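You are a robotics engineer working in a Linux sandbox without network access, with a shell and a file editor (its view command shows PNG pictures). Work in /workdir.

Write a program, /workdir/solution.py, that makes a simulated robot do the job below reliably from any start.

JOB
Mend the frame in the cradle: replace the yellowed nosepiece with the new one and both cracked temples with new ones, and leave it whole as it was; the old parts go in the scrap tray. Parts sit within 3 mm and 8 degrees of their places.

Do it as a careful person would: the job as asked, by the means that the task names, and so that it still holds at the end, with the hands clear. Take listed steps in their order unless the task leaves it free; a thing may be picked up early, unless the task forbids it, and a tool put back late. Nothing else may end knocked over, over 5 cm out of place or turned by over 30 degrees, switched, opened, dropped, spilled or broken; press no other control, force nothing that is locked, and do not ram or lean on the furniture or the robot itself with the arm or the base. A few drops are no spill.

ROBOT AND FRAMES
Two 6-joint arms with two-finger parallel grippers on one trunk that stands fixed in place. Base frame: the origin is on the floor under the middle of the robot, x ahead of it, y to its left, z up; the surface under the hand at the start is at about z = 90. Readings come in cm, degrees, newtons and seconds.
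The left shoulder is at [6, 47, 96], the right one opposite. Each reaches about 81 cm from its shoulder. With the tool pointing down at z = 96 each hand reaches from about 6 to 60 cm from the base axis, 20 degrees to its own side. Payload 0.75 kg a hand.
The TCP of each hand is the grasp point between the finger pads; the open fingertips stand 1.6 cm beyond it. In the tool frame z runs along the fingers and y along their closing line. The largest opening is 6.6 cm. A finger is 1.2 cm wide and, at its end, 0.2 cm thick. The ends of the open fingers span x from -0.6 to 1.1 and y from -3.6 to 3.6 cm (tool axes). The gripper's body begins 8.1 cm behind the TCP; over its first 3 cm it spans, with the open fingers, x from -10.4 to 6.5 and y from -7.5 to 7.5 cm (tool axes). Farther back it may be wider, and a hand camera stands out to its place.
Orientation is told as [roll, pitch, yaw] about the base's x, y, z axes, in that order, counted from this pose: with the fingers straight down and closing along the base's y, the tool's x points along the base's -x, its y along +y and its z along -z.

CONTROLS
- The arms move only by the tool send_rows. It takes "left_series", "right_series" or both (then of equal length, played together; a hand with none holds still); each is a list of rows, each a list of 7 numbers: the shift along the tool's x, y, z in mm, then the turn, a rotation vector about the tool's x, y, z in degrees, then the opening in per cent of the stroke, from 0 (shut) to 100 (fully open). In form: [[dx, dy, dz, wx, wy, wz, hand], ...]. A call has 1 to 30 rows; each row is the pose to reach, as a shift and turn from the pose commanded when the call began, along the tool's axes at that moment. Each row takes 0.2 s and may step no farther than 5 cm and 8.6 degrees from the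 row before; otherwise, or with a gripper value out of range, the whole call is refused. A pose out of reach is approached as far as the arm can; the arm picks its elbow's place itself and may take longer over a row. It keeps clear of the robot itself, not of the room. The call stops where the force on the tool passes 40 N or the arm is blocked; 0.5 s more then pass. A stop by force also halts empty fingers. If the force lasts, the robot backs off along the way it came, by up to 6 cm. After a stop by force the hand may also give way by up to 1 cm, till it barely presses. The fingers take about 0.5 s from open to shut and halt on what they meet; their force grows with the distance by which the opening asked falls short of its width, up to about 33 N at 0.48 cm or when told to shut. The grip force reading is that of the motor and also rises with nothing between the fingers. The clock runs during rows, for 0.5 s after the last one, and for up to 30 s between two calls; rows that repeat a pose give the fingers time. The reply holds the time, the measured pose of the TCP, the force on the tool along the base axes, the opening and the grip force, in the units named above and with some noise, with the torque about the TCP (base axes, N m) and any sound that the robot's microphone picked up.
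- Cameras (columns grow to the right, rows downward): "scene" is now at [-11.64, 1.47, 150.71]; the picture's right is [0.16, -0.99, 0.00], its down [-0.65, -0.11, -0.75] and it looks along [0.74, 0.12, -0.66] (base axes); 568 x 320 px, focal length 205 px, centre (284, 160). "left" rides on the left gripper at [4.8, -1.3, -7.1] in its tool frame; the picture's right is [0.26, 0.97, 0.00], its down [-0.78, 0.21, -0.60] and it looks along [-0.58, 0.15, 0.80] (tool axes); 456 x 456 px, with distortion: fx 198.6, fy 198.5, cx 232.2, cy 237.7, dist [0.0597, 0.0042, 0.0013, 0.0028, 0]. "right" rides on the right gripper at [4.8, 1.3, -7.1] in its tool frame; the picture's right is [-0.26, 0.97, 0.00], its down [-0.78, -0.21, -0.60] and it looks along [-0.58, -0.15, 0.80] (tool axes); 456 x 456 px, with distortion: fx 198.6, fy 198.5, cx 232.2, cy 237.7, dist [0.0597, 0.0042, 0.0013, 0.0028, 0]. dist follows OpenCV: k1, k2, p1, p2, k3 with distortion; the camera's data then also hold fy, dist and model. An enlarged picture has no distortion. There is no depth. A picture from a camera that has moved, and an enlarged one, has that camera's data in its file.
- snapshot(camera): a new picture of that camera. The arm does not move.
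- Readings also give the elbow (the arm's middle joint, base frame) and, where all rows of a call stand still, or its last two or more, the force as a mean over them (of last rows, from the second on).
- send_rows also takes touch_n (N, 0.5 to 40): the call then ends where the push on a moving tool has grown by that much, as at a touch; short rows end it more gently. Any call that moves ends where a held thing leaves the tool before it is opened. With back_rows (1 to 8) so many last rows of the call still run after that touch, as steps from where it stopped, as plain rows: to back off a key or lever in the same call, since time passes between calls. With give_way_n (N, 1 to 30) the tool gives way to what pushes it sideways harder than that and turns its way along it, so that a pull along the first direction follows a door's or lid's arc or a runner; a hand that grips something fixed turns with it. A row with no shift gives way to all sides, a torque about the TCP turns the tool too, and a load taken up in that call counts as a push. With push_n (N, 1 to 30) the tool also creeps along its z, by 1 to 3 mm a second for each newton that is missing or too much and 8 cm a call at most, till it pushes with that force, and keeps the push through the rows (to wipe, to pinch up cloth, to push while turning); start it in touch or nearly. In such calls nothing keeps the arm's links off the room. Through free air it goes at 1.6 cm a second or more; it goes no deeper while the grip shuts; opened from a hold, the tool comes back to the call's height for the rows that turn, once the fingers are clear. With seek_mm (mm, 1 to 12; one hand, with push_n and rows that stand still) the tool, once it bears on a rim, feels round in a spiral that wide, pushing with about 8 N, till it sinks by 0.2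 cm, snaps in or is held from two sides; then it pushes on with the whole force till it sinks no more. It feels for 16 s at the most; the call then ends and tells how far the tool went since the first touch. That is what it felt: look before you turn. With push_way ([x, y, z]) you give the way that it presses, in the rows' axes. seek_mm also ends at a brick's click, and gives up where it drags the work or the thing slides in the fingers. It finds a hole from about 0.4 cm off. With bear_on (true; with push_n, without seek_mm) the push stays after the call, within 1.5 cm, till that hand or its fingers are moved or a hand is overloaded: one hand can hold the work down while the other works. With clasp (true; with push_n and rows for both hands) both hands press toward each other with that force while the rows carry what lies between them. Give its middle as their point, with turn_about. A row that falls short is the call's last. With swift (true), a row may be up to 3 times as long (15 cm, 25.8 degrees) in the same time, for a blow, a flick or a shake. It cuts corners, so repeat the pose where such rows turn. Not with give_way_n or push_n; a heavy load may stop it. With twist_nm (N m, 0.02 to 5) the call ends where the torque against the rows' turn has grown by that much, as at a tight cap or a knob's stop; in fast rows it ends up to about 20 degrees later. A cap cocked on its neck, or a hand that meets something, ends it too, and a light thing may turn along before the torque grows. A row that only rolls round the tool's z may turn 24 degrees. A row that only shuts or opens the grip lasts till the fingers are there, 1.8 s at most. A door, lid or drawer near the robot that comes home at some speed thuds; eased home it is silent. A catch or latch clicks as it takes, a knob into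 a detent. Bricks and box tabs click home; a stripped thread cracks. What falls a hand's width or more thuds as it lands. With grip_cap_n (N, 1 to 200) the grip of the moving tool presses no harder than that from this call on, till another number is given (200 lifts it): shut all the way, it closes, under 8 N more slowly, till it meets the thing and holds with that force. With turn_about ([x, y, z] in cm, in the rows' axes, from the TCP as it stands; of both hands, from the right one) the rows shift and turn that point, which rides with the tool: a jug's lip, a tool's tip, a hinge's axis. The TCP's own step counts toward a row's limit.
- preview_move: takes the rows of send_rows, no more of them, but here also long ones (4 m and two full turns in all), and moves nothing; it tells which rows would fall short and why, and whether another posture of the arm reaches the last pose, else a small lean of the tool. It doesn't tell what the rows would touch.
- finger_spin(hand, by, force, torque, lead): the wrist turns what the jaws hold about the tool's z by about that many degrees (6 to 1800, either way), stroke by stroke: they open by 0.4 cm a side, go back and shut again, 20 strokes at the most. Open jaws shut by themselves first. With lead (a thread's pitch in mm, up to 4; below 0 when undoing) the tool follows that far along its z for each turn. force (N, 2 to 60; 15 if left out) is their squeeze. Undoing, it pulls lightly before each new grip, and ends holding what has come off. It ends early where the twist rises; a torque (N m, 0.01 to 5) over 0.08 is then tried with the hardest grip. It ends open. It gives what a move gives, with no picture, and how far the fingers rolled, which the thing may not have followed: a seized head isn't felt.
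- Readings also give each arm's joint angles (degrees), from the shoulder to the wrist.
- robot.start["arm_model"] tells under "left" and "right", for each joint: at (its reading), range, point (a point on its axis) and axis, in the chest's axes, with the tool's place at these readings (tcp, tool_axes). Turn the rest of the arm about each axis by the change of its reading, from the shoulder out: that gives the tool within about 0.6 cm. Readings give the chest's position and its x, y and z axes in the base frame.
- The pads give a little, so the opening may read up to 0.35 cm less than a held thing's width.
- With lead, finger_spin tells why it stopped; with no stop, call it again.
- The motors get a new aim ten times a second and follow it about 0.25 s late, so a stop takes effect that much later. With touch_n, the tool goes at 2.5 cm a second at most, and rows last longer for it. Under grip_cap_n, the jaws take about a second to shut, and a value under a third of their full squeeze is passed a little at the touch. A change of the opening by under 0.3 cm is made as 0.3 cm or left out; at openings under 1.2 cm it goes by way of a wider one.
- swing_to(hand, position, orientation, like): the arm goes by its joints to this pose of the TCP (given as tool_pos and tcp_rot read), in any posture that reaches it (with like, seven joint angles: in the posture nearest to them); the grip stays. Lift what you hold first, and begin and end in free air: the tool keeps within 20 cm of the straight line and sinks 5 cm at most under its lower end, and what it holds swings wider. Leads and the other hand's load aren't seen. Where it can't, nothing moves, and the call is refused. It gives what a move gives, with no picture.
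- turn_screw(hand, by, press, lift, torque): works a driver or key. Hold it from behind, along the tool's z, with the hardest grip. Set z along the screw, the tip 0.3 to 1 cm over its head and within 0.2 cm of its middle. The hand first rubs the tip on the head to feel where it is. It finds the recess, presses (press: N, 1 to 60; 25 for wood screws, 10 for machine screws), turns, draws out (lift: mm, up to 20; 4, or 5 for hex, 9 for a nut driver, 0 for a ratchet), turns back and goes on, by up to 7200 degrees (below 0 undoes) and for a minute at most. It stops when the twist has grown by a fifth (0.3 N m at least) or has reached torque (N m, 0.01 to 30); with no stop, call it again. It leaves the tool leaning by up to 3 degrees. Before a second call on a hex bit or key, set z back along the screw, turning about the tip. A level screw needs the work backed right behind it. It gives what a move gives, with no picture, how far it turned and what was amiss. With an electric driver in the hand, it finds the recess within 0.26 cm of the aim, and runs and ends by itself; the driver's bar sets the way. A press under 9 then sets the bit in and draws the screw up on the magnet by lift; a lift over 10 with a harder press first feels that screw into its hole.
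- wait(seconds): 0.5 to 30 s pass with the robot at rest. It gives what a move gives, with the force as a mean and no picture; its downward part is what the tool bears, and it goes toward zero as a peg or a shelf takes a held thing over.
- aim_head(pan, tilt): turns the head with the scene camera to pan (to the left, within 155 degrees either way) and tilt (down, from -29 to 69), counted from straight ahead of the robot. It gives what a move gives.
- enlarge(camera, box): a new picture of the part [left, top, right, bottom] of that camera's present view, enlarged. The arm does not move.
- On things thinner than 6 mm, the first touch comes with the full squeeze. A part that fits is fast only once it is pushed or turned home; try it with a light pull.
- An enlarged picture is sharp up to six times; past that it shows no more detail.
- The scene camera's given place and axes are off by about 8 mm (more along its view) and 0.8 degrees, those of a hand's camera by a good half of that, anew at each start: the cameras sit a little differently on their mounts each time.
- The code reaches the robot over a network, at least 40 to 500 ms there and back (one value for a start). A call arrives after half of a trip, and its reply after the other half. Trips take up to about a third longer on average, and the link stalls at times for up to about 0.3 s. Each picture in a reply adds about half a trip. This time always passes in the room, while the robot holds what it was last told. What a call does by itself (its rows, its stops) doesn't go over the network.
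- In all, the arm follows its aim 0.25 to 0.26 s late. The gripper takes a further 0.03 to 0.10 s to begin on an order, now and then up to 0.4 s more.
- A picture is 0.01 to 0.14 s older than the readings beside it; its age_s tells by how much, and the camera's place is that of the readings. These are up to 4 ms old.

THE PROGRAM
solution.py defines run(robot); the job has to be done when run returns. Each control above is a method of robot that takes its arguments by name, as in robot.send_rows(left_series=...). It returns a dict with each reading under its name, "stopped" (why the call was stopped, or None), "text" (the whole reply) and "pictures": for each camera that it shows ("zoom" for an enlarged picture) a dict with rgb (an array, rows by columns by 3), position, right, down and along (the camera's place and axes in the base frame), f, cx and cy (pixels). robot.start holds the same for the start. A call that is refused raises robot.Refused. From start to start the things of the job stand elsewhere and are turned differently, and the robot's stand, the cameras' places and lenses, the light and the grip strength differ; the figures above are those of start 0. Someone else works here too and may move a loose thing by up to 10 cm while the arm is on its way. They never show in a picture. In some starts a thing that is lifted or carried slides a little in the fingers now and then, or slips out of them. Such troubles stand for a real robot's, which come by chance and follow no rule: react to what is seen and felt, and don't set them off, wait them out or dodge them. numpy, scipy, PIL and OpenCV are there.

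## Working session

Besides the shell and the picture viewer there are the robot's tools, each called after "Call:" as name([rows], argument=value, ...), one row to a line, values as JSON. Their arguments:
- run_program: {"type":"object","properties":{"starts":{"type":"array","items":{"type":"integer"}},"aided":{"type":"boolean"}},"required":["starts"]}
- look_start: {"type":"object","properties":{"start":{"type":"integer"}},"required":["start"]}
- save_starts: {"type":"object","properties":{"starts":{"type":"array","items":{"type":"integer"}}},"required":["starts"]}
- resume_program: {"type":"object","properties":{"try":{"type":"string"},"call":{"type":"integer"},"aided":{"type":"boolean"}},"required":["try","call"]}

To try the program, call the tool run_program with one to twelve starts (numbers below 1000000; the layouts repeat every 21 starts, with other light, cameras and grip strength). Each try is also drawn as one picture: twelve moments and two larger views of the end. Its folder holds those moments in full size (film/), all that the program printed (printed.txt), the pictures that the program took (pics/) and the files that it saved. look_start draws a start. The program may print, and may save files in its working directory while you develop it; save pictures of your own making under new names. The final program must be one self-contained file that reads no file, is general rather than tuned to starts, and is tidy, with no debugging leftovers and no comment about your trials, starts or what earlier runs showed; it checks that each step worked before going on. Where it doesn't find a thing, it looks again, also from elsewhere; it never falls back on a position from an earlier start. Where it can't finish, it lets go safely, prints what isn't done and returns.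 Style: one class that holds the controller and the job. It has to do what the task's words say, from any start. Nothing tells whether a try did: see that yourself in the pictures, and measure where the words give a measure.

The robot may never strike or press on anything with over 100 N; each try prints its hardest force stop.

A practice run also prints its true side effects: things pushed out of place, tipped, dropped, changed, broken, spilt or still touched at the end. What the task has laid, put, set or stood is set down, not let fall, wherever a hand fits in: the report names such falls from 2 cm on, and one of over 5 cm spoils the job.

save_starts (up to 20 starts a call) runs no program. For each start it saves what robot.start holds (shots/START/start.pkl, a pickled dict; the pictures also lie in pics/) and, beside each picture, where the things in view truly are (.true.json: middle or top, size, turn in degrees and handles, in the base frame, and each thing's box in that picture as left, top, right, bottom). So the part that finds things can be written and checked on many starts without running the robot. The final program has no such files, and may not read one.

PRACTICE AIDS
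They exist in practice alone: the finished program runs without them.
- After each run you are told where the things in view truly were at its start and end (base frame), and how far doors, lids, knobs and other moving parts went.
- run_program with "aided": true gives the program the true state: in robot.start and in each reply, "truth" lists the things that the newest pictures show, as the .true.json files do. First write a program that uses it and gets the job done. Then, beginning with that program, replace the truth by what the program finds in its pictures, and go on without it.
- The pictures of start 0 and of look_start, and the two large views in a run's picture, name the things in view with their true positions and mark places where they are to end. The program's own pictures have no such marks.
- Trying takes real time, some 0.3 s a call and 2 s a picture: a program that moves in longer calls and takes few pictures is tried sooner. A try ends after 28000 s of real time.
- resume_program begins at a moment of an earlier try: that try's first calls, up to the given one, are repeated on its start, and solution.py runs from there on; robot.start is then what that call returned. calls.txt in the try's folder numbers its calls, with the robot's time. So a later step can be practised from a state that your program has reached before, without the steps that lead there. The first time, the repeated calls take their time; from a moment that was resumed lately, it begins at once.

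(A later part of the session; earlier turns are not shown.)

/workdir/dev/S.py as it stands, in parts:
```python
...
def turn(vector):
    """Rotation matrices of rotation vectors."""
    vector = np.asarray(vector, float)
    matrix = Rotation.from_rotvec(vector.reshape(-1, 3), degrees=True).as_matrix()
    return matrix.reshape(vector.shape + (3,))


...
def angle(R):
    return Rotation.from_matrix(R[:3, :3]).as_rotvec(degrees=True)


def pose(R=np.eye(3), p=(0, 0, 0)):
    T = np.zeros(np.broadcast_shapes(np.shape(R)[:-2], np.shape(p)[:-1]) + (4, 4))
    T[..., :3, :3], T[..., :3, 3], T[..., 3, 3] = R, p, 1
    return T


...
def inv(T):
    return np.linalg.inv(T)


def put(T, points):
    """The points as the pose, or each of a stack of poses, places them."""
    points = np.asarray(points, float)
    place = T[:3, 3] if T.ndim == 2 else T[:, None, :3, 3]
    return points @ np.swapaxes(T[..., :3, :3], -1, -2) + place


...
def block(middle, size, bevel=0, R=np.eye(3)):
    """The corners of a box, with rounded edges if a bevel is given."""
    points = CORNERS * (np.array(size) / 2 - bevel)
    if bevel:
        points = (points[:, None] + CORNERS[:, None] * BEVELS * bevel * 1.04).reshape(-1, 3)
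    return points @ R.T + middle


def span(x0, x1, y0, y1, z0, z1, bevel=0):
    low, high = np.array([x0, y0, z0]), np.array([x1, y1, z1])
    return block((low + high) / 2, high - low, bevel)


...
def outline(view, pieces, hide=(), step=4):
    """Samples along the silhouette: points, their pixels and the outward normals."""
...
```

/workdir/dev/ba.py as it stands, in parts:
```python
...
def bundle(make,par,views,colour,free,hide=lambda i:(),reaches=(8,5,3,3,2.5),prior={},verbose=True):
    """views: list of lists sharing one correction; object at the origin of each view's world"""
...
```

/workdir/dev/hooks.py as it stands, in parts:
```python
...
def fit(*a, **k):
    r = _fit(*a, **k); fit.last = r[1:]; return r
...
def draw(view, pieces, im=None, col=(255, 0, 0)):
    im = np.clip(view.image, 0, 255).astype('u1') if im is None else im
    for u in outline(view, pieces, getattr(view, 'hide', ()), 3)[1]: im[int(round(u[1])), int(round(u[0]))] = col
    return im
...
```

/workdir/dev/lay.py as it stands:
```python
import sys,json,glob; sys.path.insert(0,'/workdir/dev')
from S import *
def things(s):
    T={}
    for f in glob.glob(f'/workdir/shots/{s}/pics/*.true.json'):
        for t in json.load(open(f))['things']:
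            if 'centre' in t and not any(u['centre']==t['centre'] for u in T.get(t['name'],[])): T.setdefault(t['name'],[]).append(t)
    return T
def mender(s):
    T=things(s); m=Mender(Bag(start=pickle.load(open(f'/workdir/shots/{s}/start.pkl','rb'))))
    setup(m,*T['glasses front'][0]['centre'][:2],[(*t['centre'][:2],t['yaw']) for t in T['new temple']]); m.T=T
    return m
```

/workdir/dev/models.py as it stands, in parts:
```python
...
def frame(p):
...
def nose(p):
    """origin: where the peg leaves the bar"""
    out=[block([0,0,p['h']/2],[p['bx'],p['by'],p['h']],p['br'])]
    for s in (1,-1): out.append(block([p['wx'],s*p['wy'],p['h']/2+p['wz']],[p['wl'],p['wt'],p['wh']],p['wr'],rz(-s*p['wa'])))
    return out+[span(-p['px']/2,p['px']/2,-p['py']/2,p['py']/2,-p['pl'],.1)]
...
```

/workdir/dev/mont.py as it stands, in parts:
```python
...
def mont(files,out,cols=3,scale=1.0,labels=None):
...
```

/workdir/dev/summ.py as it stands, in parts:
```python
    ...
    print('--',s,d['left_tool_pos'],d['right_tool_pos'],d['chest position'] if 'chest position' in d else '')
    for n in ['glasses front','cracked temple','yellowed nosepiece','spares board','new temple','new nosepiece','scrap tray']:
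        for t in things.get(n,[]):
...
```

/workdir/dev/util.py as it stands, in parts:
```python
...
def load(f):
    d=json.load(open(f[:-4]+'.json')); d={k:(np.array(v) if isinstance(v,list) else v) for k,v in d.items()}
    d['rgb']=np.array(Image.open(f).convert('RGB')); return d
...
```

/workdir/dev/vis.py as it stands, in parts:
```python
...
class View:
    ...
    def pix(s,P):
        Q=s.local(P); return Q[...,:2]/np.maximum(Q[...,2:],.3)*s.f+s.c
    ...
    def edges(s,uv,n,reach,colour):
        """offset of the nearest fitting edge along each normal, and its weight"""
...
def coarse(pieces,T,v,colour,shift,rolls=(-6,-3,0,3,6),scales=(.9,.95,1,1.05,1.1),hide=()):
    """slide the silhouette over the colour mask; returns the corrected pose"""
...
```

View /workdir/dev/m.png

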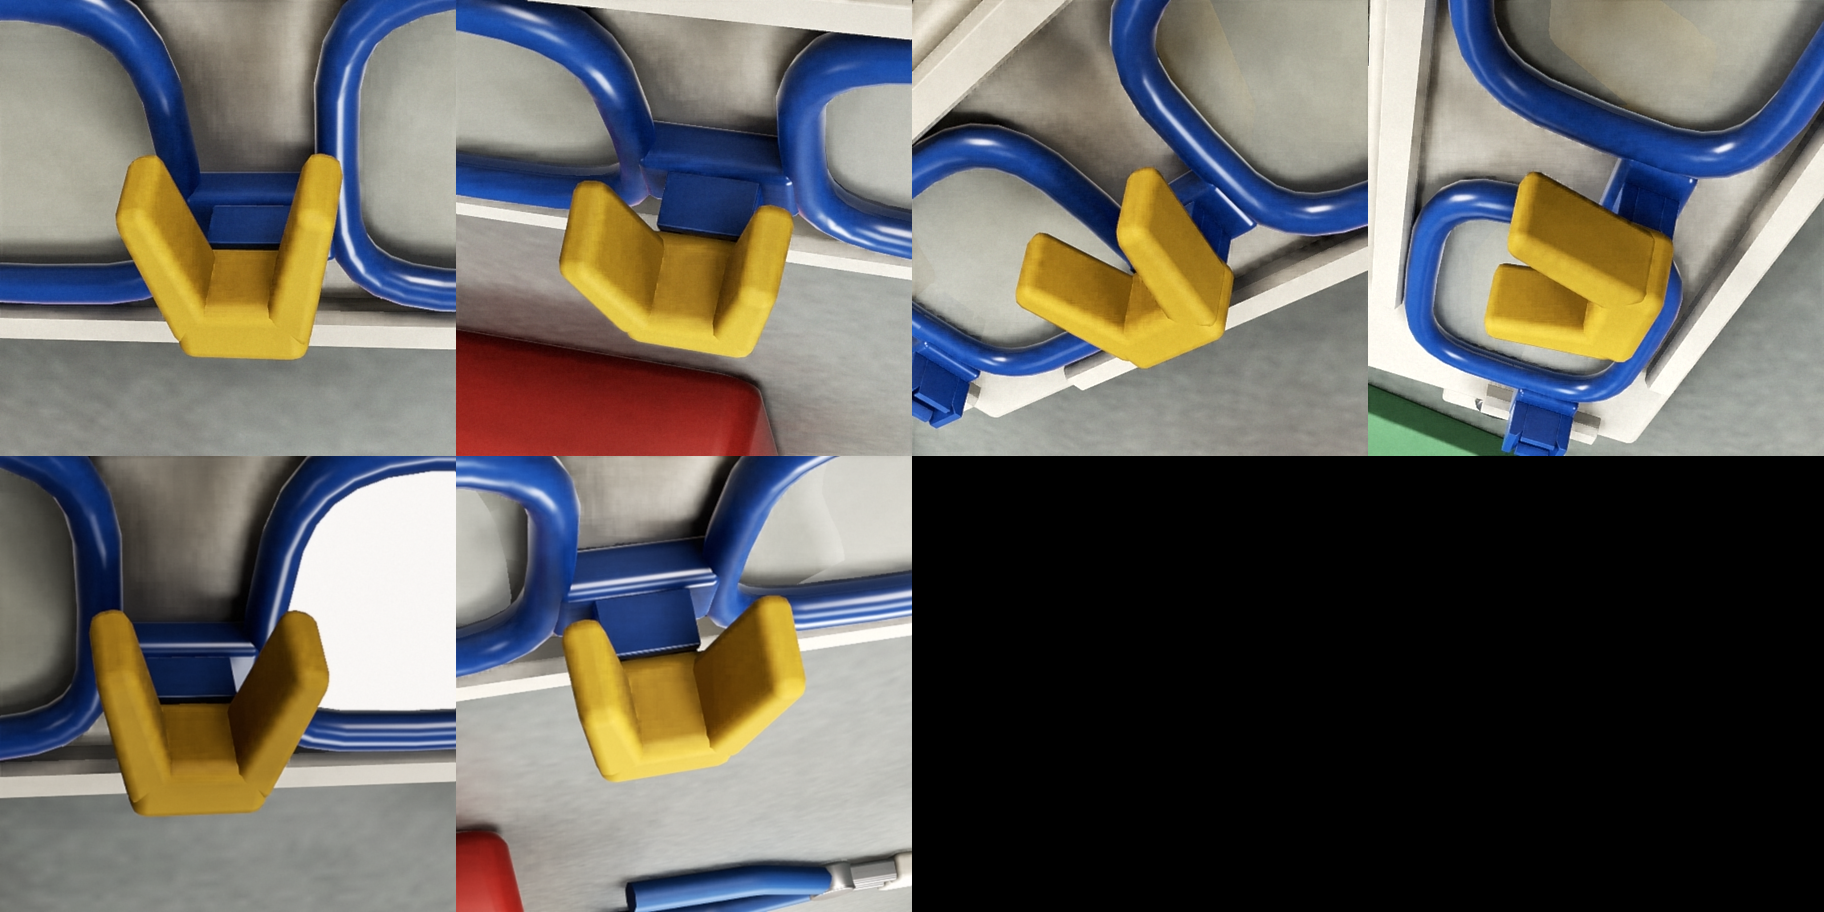

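View /workdir/dev/m2.png

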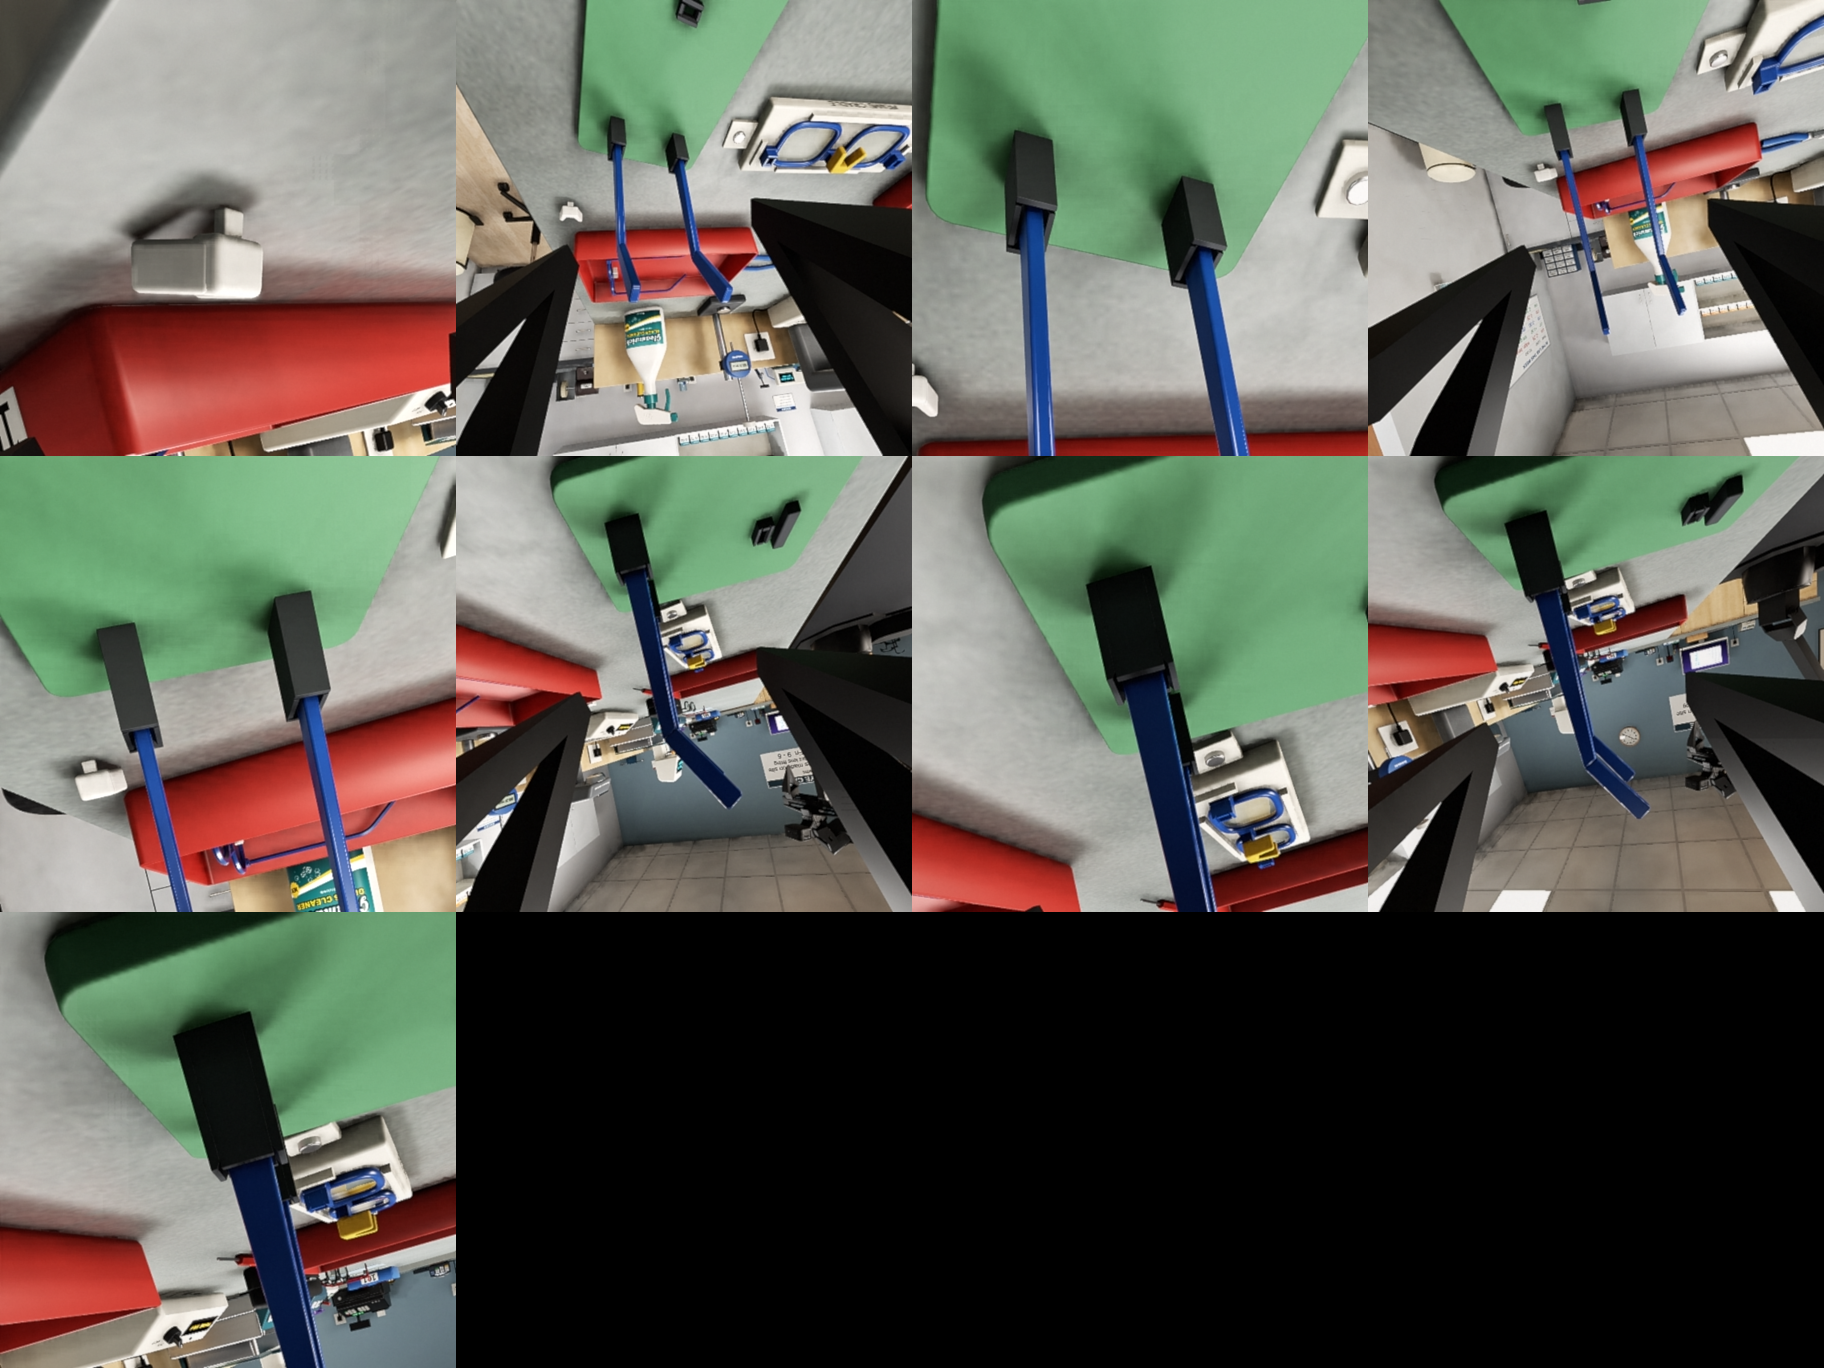

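```bash
cd /workdir/dev; cat > ba2.py <<'E'
from ba import *
import models as M, S
def groups(file,tags,origin):
    L=pickle.load(open(file,'rb')); G=[];H=[]
    for g in L:
        if g['tag'] in tags:
            vs=[]
            for d in g['views']:
                v=View(d['pic']); v.T=inv(origin)@d['T']; v.hide0=[put(inv(d['T']),P) for P in d['hide']]; vs.append(v)
            G.append(vs)
    return G
def hidden(g): return [put(g[0].T,P) for P in g[0].hide0]
E
cat > t6.py <<'E'
from ba2 import *
G=groups('../runs/015_start0/log.pkl',['old'],pose(p=(40,-1,90)))
F=M.frame(M.FP); N=[P+[.9,0,2.35] for P in M.nose(M.NP)]
for g in G:
    v=g[0]; T=coarse(F,np.eye(4),v,'blue',60); T,s,n=fit(F,T,g[:1],'blue',(2,2,2,6,6,6),hide=hidden(g)); print(s,n,T[:3,3].round(2),angle(T[:3,:3]).round(1))
    for v in g: v.T=inv(T)@v.T
pickle.dump(G,open('G.pkl','wb'))
mont([Image.fromarray(draw(v,N,im=draw(v,F,hidden(g)),col=(0,255,0))) for g in G for v in (g[0],g[2])],'m.png',4,1)
E
python3 t6.py
```

```text
0.7445141065830722 475 [ 0.04 -0.04  0.01] [-0.2 -0.9 -0.1]
0.6227045075125208 373 [-0.1  -0.02  0.  ] [-0.2  0.4 -0.2]
0.7232796486090776 494 [ 0.02 -0.02  0.1 ] [ 0.5 -0.8  0.1]
0.7435897435897436 493 [0.02 0.11 0.1 ] [ 1.2 -0.1  0.1]
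0.731974921630094 467 [ 0.1  -0.11 -0.05] [-0.1 -1.4 -0.2]
0.558252427184466 345 [-0.32 -0.08 -0.28] [0.  0.1 1.1]
```

View /workdir/dev/m.png

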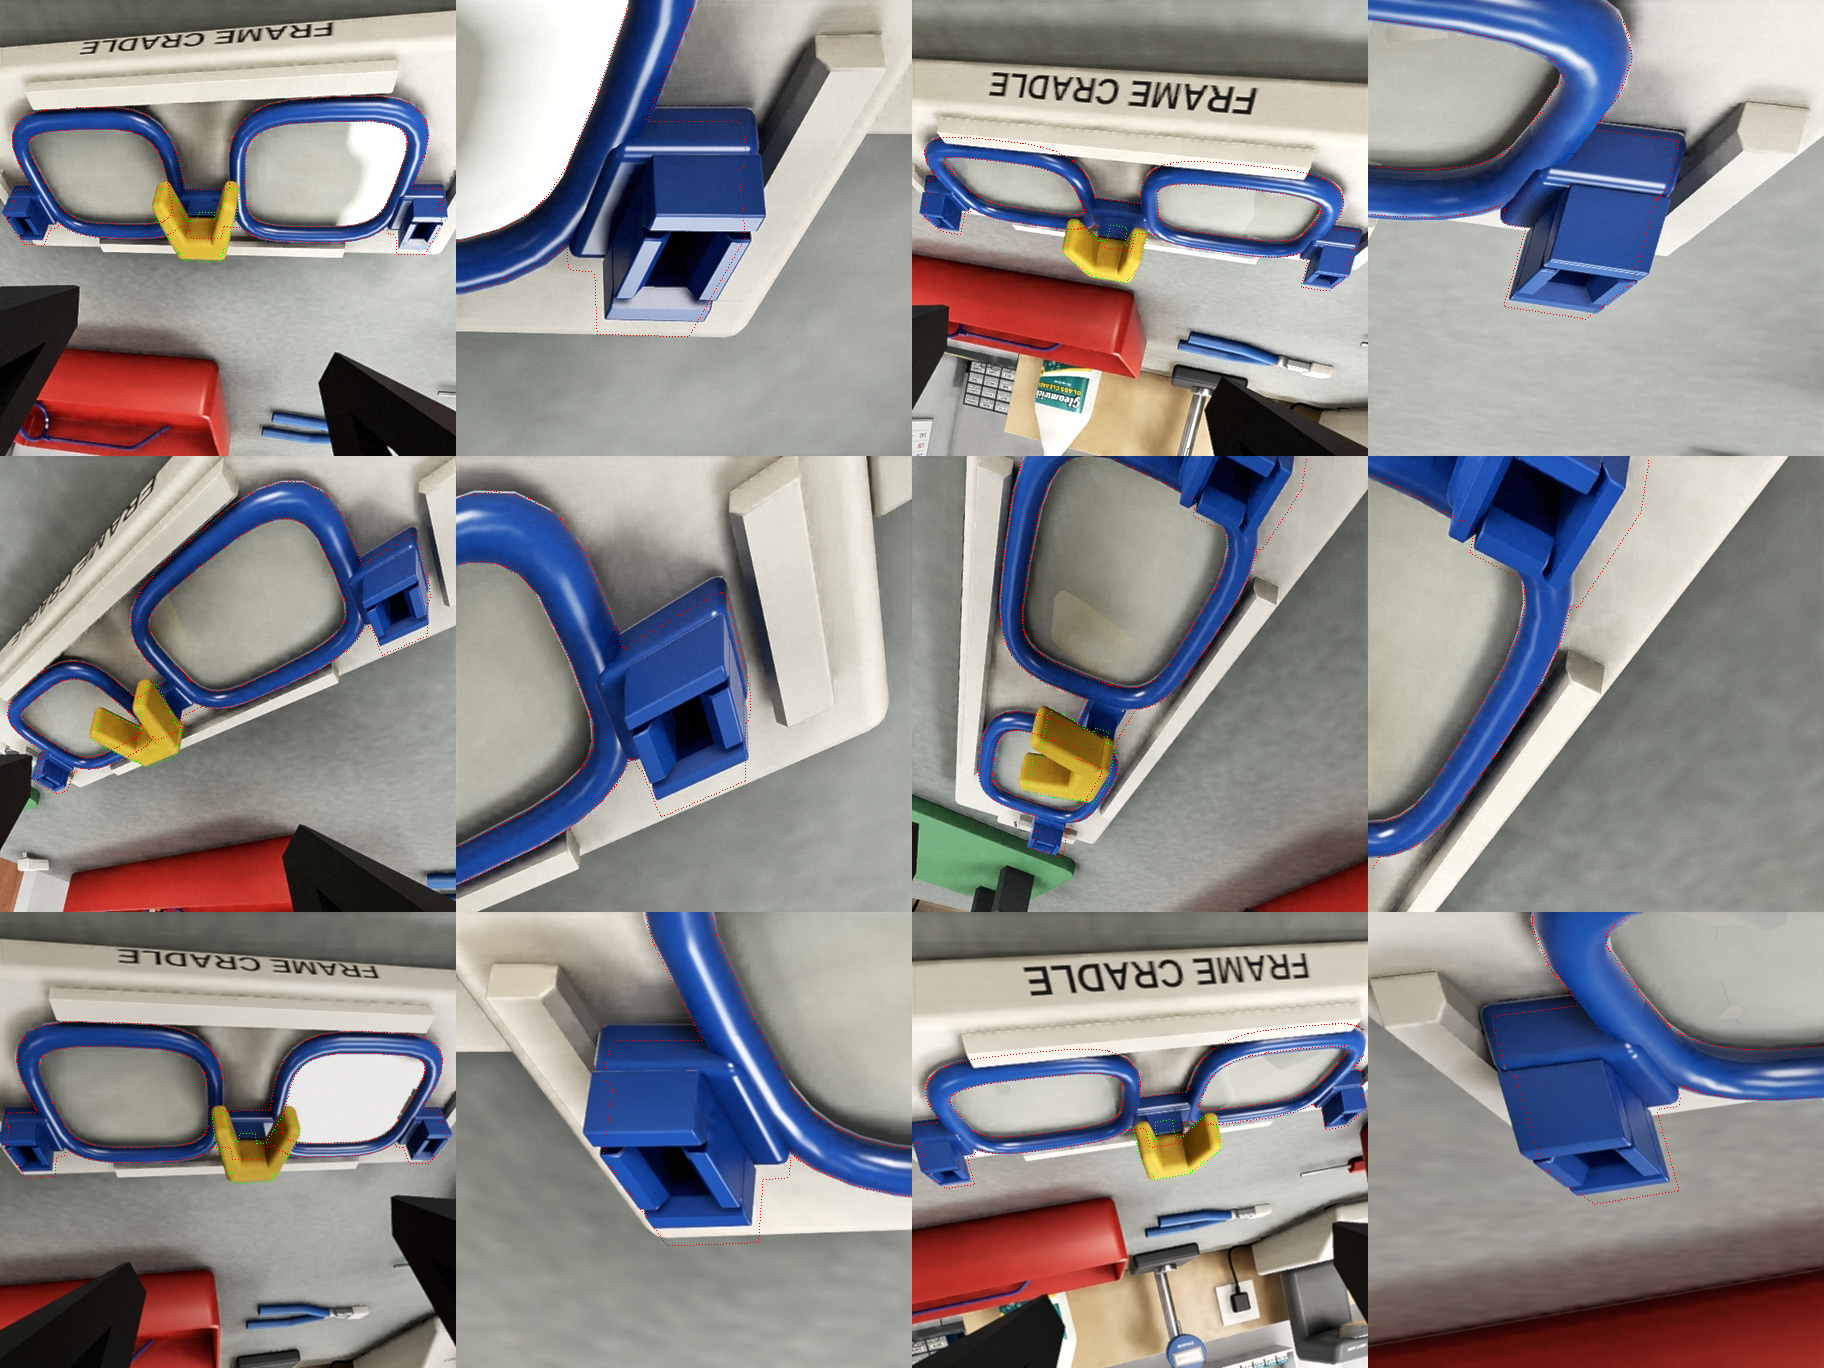

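```bash
cd /workdir/dev; cat > t7.py <<'E'
from ba2 import *
G=pickle.load(open('G.pkl','rb'))
N=[P+[.9,0,2.35] for P in M.nose(M.NP)][:3]
R=[span(-2.7,-2.25,-5,5,1.2,1.65),span(6.9,7.3,-1,1,1.2,1.65)[:,[1,0,2]]*[1,1,1]+[1,0,0],span(6.9,7.3,-1,1,1.2,1.65)[:,[1,0,2]]*[1,-1,1]+[1,0,0]]
hide=lambda i: hidden(G[i])+N+R[:1]
p=bundle(M.frame,M.FP,G,'blue','cy a b n r rz ex0 ex1 ey0 ey1 ez0 ez1 er sx sw st sz bx0 bx1 bz0 bz1'.split(),hide,reaches=(14,10,8,5,3,3,2.5),prior=dict(n=1))
print(p); pickle.dump((G,p),open('G2.pkl','wb')); F=M.frame(p)
mont([Image.fromarray(draw(v,F,hide(i))) for i,g in enumerate(G) for v in (g[1],g[2])],'m.png',4,1)
E
time python3 t7.py
```

```text
med [0.34, 0.47, 0.34, 0.38, 0.29, 0.24, 0.33, 0.47, 0.44, 0.39, 0.52, 0.52, 0.26, 0.59, 0.25, 0.43, 0.54, 0.35]
{'cy': 3.301, 'a': 1.898, 'b': 2.348, 'n': 3.562, 'r': 0.233, 'rz': 0.241, 'z': 1.42, 'cx': 0.0, 'ex0': 0.21, 'ex1': 1.364, 'ey0': 5.597, 'ey1': 6.796, 'ez0': 1.176, 'ez1': 1.779, 'er': 0.108, 'sx': 0.794, 'sy': 6.35, 'sw': 1.151, 'st': 0.85, 'sz': 2.457, 'bx0': 0.328, 'bx1': 1.261, 'bz0': 1.201, 'bz1': 1.663, 'br': 0.08, 'nx': 0.9, 'nw': 0.8, 'nt': 1.0, 'nz': 2.3}
real	0m8.176s
user	0m13.335s
sys	0m0.204s
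```

View /workdir/dev/m.png

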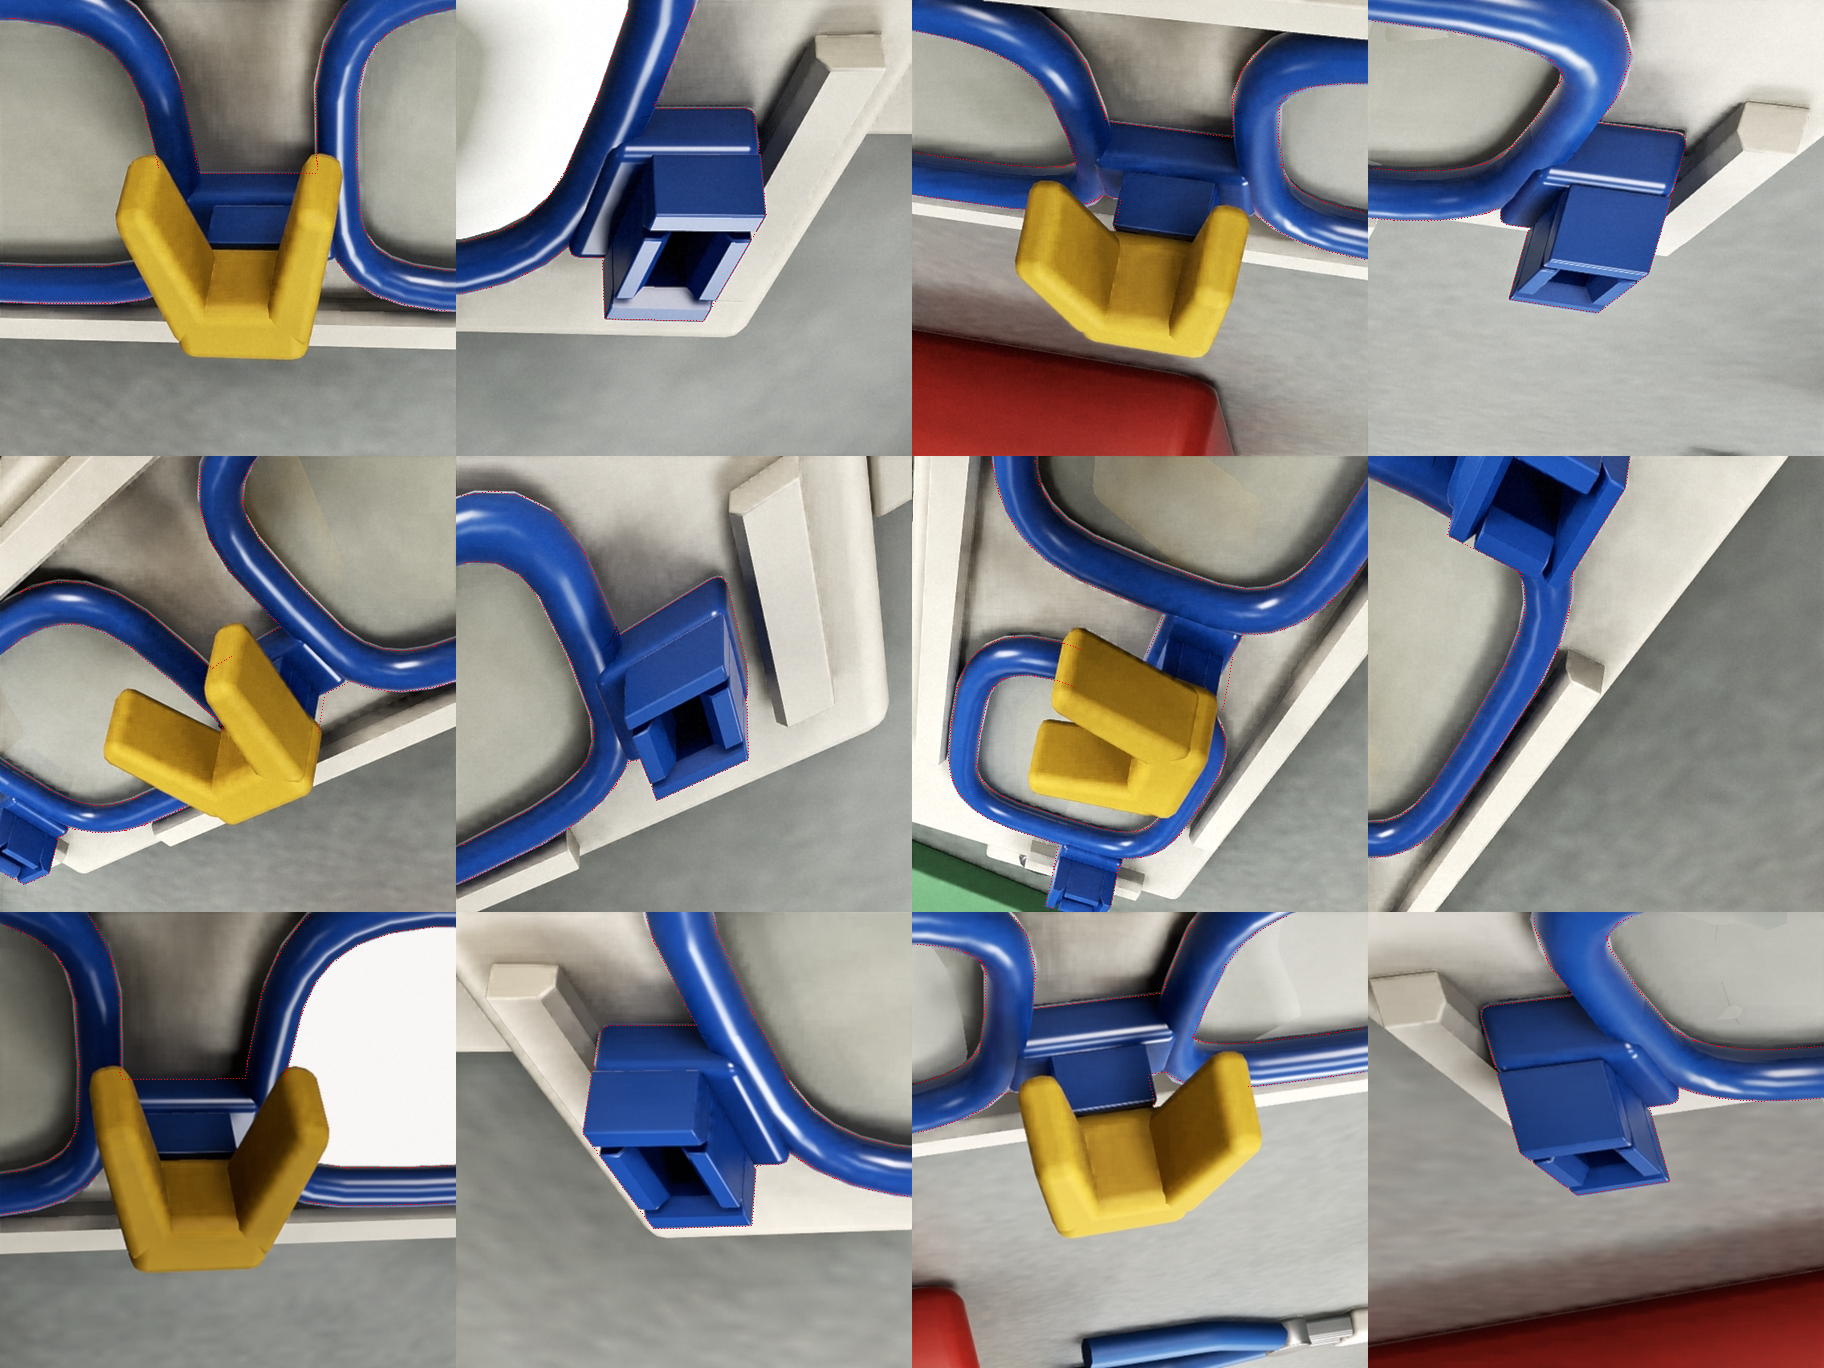

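```bash
cd /workdir/dev; cat > t8.py <<'E'
from ba2 import *
G,p=pickle.load(open('G2.pkl','rb'))
def nose(q):
    out=[block([0,0,q['h']/2],[q['bx'],q['by'],q['h']],q['br'])]
    for s in (1,-1): out.append(block([q['wx'],s*q['wy'],q['h']/2+q['wz']],[q['wl'],q['wt'],q['wh']],q['wr'],rz(-s*q['wa'])))
    return [P+[q['x'],q['y'],q['z']] for P in out]
def both(q): return nose(q)
q=dict(M.NP,x=.85,y=0,z=2.3)
import ba
def fixed(make,par,views,colour,free,reaches):
    for reach in reaches:
        W=make(par); data=[]
        for v in views:
            S=v.outline(W); o,w,_=v.edges(S[:,7:9],S[:,9:11],reach,colour); k=w>0; S=S[k]; data.append((v,S,S[:,7:9]+o[k,None]*S[:,9:11],w[k]))
        def res(x):
            W=make({**par,**dict(zip(free,x))}); st=np.r_[0,np.cumsum([len(P) for P in W])]; V=np.concatenate(W); out=[]
            for v,S,tg,w in data:
                o=st[S[:,0].astype(int)]; P=V[o+S[:,1].astype(int)]*(1-S[:,3:4])+V[o+S[:,2].astype(int)]*S[:,3:4]
                out.append(((v.pix(P)-tg)*S[:,9:11]).sum(1)*np.sqrt(w))
            return np.concatenate(out+[[(a-par[n])/(5 if n=='wa' else .2) for a,n in zip(x,free)]])
        r=least_squares(res,[par[n] for n in free],loss='cauchy',f_scale=max(.6,reach/5),x_scale='jac',max_nfev=12); par={**par,**dict(zip(free,r.x))}
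    print(np.median(np.abs(r.fun))); return {k:round(float(v),3) for k,v in par.items()}
q=fixed(nose,q,[g[1] for g in G],'yellow','x y z bx by h br wl wt wa wx wy wr wz wh'.split(),(25,16,10,6,4,3,3)); print(q)
ims=[Image.fromarray(draw(g[1],nose(q),col=(255,0,0))) for g in G]
def rec(v,x0,x1,y0,y1,h,s=228):
    uu,vv=np.meshgrid(np.arange(int((y1-y0)*s)),np.arange(int((x1-x0)*s))); P=np.stack([x1-vv/s,y1-uu/s,np.full(uu.shape,h)],-1); u=v.pix(P).astype('f4')
    im=cv2.remap(v.rgb,u[...,0],u[...,1],cv2.INTER_CUBIC); im=(255*(im/255)**.6).astype('u1')
    for k in np.arange(0,2.01,.2): im[min(int(k*s),455),::4]=(255,255,0); im[::4,min(int(k*s),455)]=(255,255,0)
    return Image.fromarray(im)
ims+=[rec(G[0][2],-.2,1.8,5.35,7.35,2.457),rec(G[2][2],-.2,1.8,5.35,7.35,2.457)]
mont(ims,'m.png',4,1)
E
python3 t8.py
```

```text
0.4244294874685506
{'bx': 0.796, 'by': 1.66, 'h': 1.128, 'br': 0.242, 'wl': 2.084, 'wt': 0.457, 'wa': 12.965, 'wx': -0.625, 'wy': 0.754, 'wr': 0.19, 'wz': 0.037, 'wh': 1.022, 'px': 0.35, 'py': 0.5, 'pl': 0.55, 'x': 0.795, 'y': -0.001, 'z': 2.266}
```

View /workdir/dev/m.png

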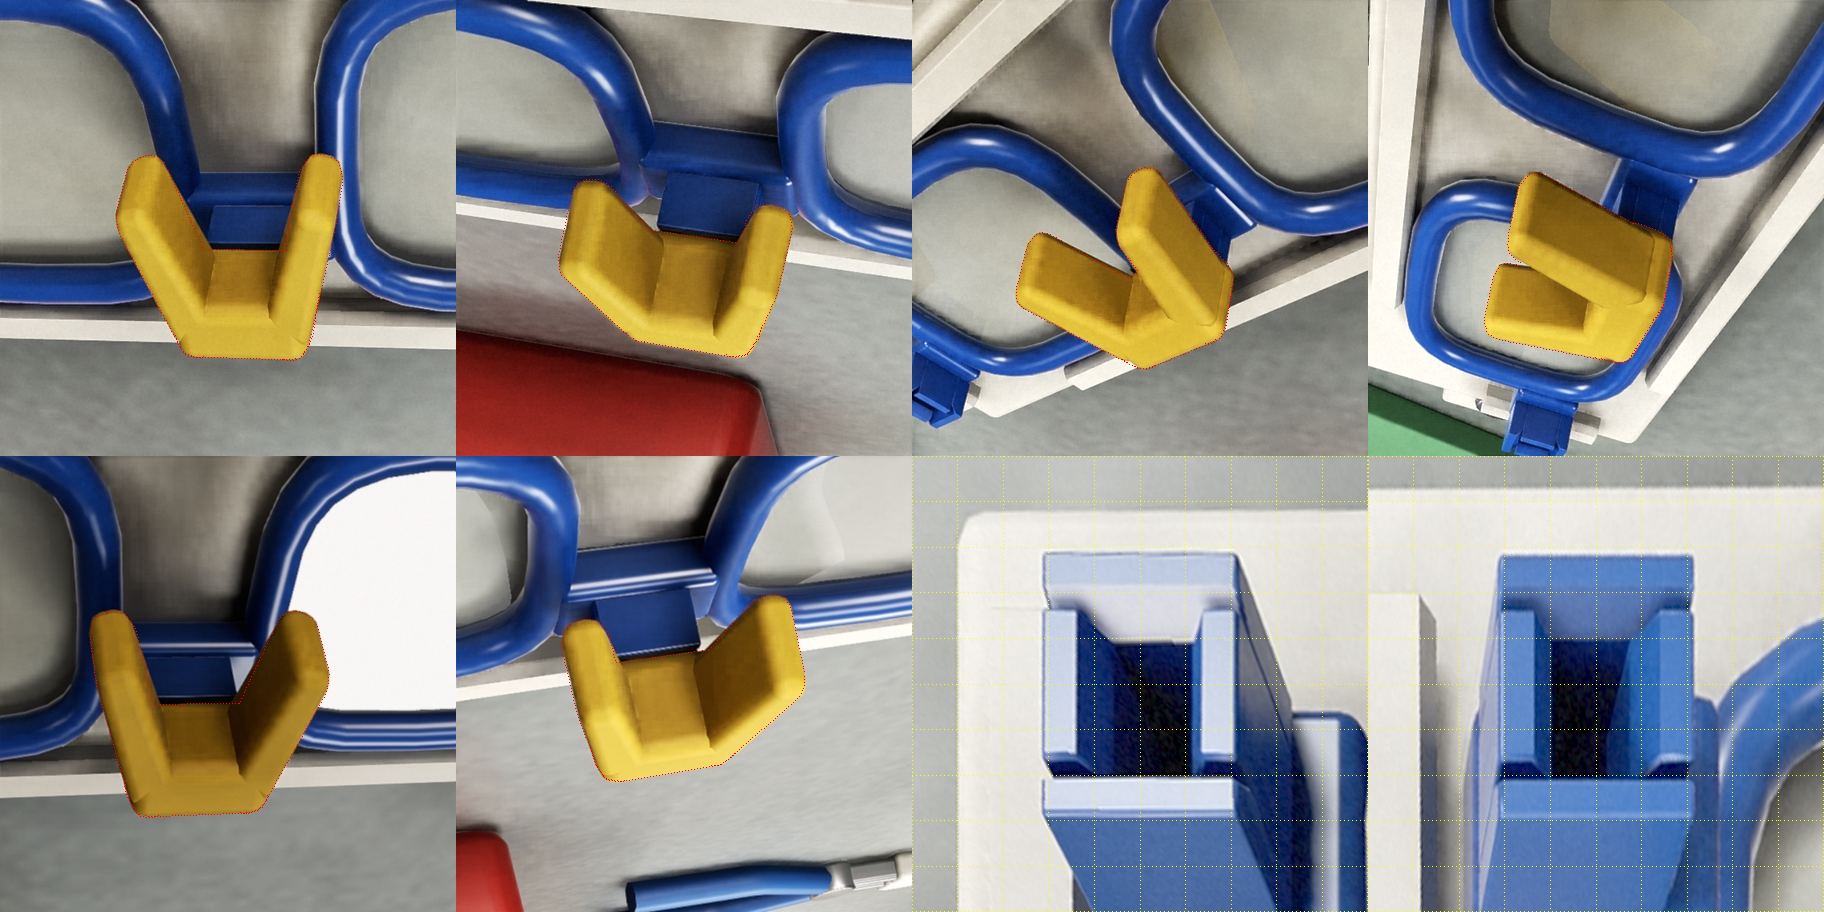

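```bash
cd /workdir/dev; cat > t9.py <<'E'
from ba2 import *
O=pose(rz(-13),(39.05,-17.55,91.6))@pose(p=(1.15,0,0))
G=groups('../runs/015_start0/log.pkl',['spare'],O)
def two(q):
    R=ry(-q['ea']); one=[span(-q['w']/2,q['w']/2,-q['t']/2,q['t']/2,0,q['l'],q['r']),block(np.array([q['ex'],0,q['l']])+R[:,2]*(q['el']/2-q['e0']),[q['ew'],q['et'],q['el']],q['r'],R)]
    return [put(pose(turn([q['a'+k],q['b'+k],0]),(q['x'+k],s*q['sep']/2,0)),P) for s,k in ((1,'1'),(-1,'2')) for P in one]
def holders(q): return [span(-q['hx']/2,q['hx']/2,s*2.4-q['hy']/2,s*2.4+q['hy']/2,q['h0'],q['h1']) for s in (1,-1)]
q=dict(w=.8,t=.4,l=9.8,r=.04,ea=35,el=4.2,ew=.8,et=.4,e0=0.,ex=0.,sep=4.8,a1=0,a2=0,b1=0,b2=0,x1=0,x2=0,hx=1.3,hy=.9,h0=-1,h1=1.8)
H=holders(q)
for g in G:
    T=coarse(two(q),np.eye(4),g[0],'blue',30,rolls=(0,),scales=(1,)); T,s,n=fit(two(q),T,g,'blue',(1,1,1,2,2,2),hide=hidden(g)+H); print(s,n,T[:3,3].round(2),angle(T[:3,:3]).round(1))
    for v in g: v.T=inv(T)@v.T
q=bundle(two,q,G,'blue','w t l ea el ew et e0 a1 b1 x1'.split(),lambda i:hidden(G[i])+H,reaches=(8,6,4,3,3,2.5),prior=dict(ea=10,a1=2,b1=2,l=1,el=1)); print(q)
P=np.concatenate(two(q)[2:]); print(P.min(0),P.max(0))
pickle.dump((G,q),open('G3.pkl','wb'))
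mont([Image.fromarray(draw(v,H,im=draw(v,two(q),hidden(g)+H),col=(255,255,0))) for g in G for v in g],'m.png',4,1)
E
python3 t9.py; python3 - <<'E'
from lay import *
for s in list(range(20))+[22,23,30,32,35,36,37,38]:
    T=things(s); f=T['glasses front'][0]['centre']; n=T.get('new nosepiece',[{}])[0]; b=T['spares board'][0]
    print(s,s%21,f[:2],'nose',n.get('centre'),n.get('yaw'),n.get('tilt'),'board',np.round(np.subtract(b['centre'],f)[:2],1),b['yaw'])
E
```

```text
0.7794561933534743 258 [ 0.09  0.04 -0.12] [ 0.7 -0.3  0.5]
0.8805970149253731 295 [-0.46 -0.1  -0.58] [0.  1.8 0.3]
0.82 164 [ 0.42  0.51 -0.08] [-1.1 -1.1  0.1]
0.6697674418604651 144 [ 0.36  0.25 -0.09] [-1.8 -0.5 -0.9]
med [0.47, 0.22, 0.23, 0.14, 0.2, 0.13, 0.45, 0.31]
{'w': 1.165, 't': 0.399, 'l': 9.885, 'r': 0.04, 'ea': 30.828, 'el': 4.387, 'ew': 1.114, 'et': 0.39, 'e0': -0.652, 'ex': 0.0, 'sep': 4.8, 'a1': -2.551, 'a2': 0.0, 'b1': 1.867, 'b2': 0.0, 'x1': 0.001, 'x2': 0.0, 'hx': 1.3, 'hy': 0.9, 'h0': -1.0, 'h1': 1.8}
[-3.05 -2.6  -0.  ] [ 0.58 -2.2  14.48]
0 0 [40.0, -1.0] nose [49.3, -25.4, 90.6] 81.0 20 board [ -4.4 -15.8] -103.0
1 1 [40.0, -1.0] nose None None None board [ -5.3 -21. ] -79.0
2 2 [40.0, 19.0] nose None None None board [  1.4 -19.3] -82.0
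3 3 [40.0, -1.0] nose [29.0, -25.9, 90.6] -151.0 20 board [  3.5 -19.3] -94.0
4 4 [40.0, 19.0] nose [29.2, 7.8, 90.6] 122.0 20 board [  0.5 -16.5] -81.0
5 5 [40.0, -1.0] nose [30.0, -17.0, 90.6] 85.0 20 board [ -0.1 -20.9] -94.0
6 6 [45.0, 19.0] nose [35.3, 17.3, 90.6] -32.0 20 board [ -4.  -16.5] -84.0
7 7 [40.0, 19.0] nose [41.5, -6.3, 90.6] 78.0 20 board [ -5.  -18.4] -90.0
8 8 [40.0, 9.0] nose [47.4, 13.5, 90.6] -134.0 20 board [ -0.8 -19.7] -79.0
9 9 [40.0, -1.0] nose None None None board [ -4.5 -20.6] -80.0
10 10 [40.0, -1.0] nose [28.2, -1.5, 90.6] -15.0 20 board [  0.9 -18.9] -78.0
11 11 [40.0, -1.0] nose None None None board [ -3.5 -18.2] -97.0
12 12 [45.0, -6.0] nose [35.0, -13.7, 90.6] -80.0 20 board [ -2.4 -19.8] -78.0
13 13 [40.0, -1.0] nose [28.6, -4.8, 90.6] 22.0 20 board [  2.  -16.7] -70.0Traceback (most recent call last):
  File "<stdin>", line 3, in <module>
KeyError: 'spares board'
```

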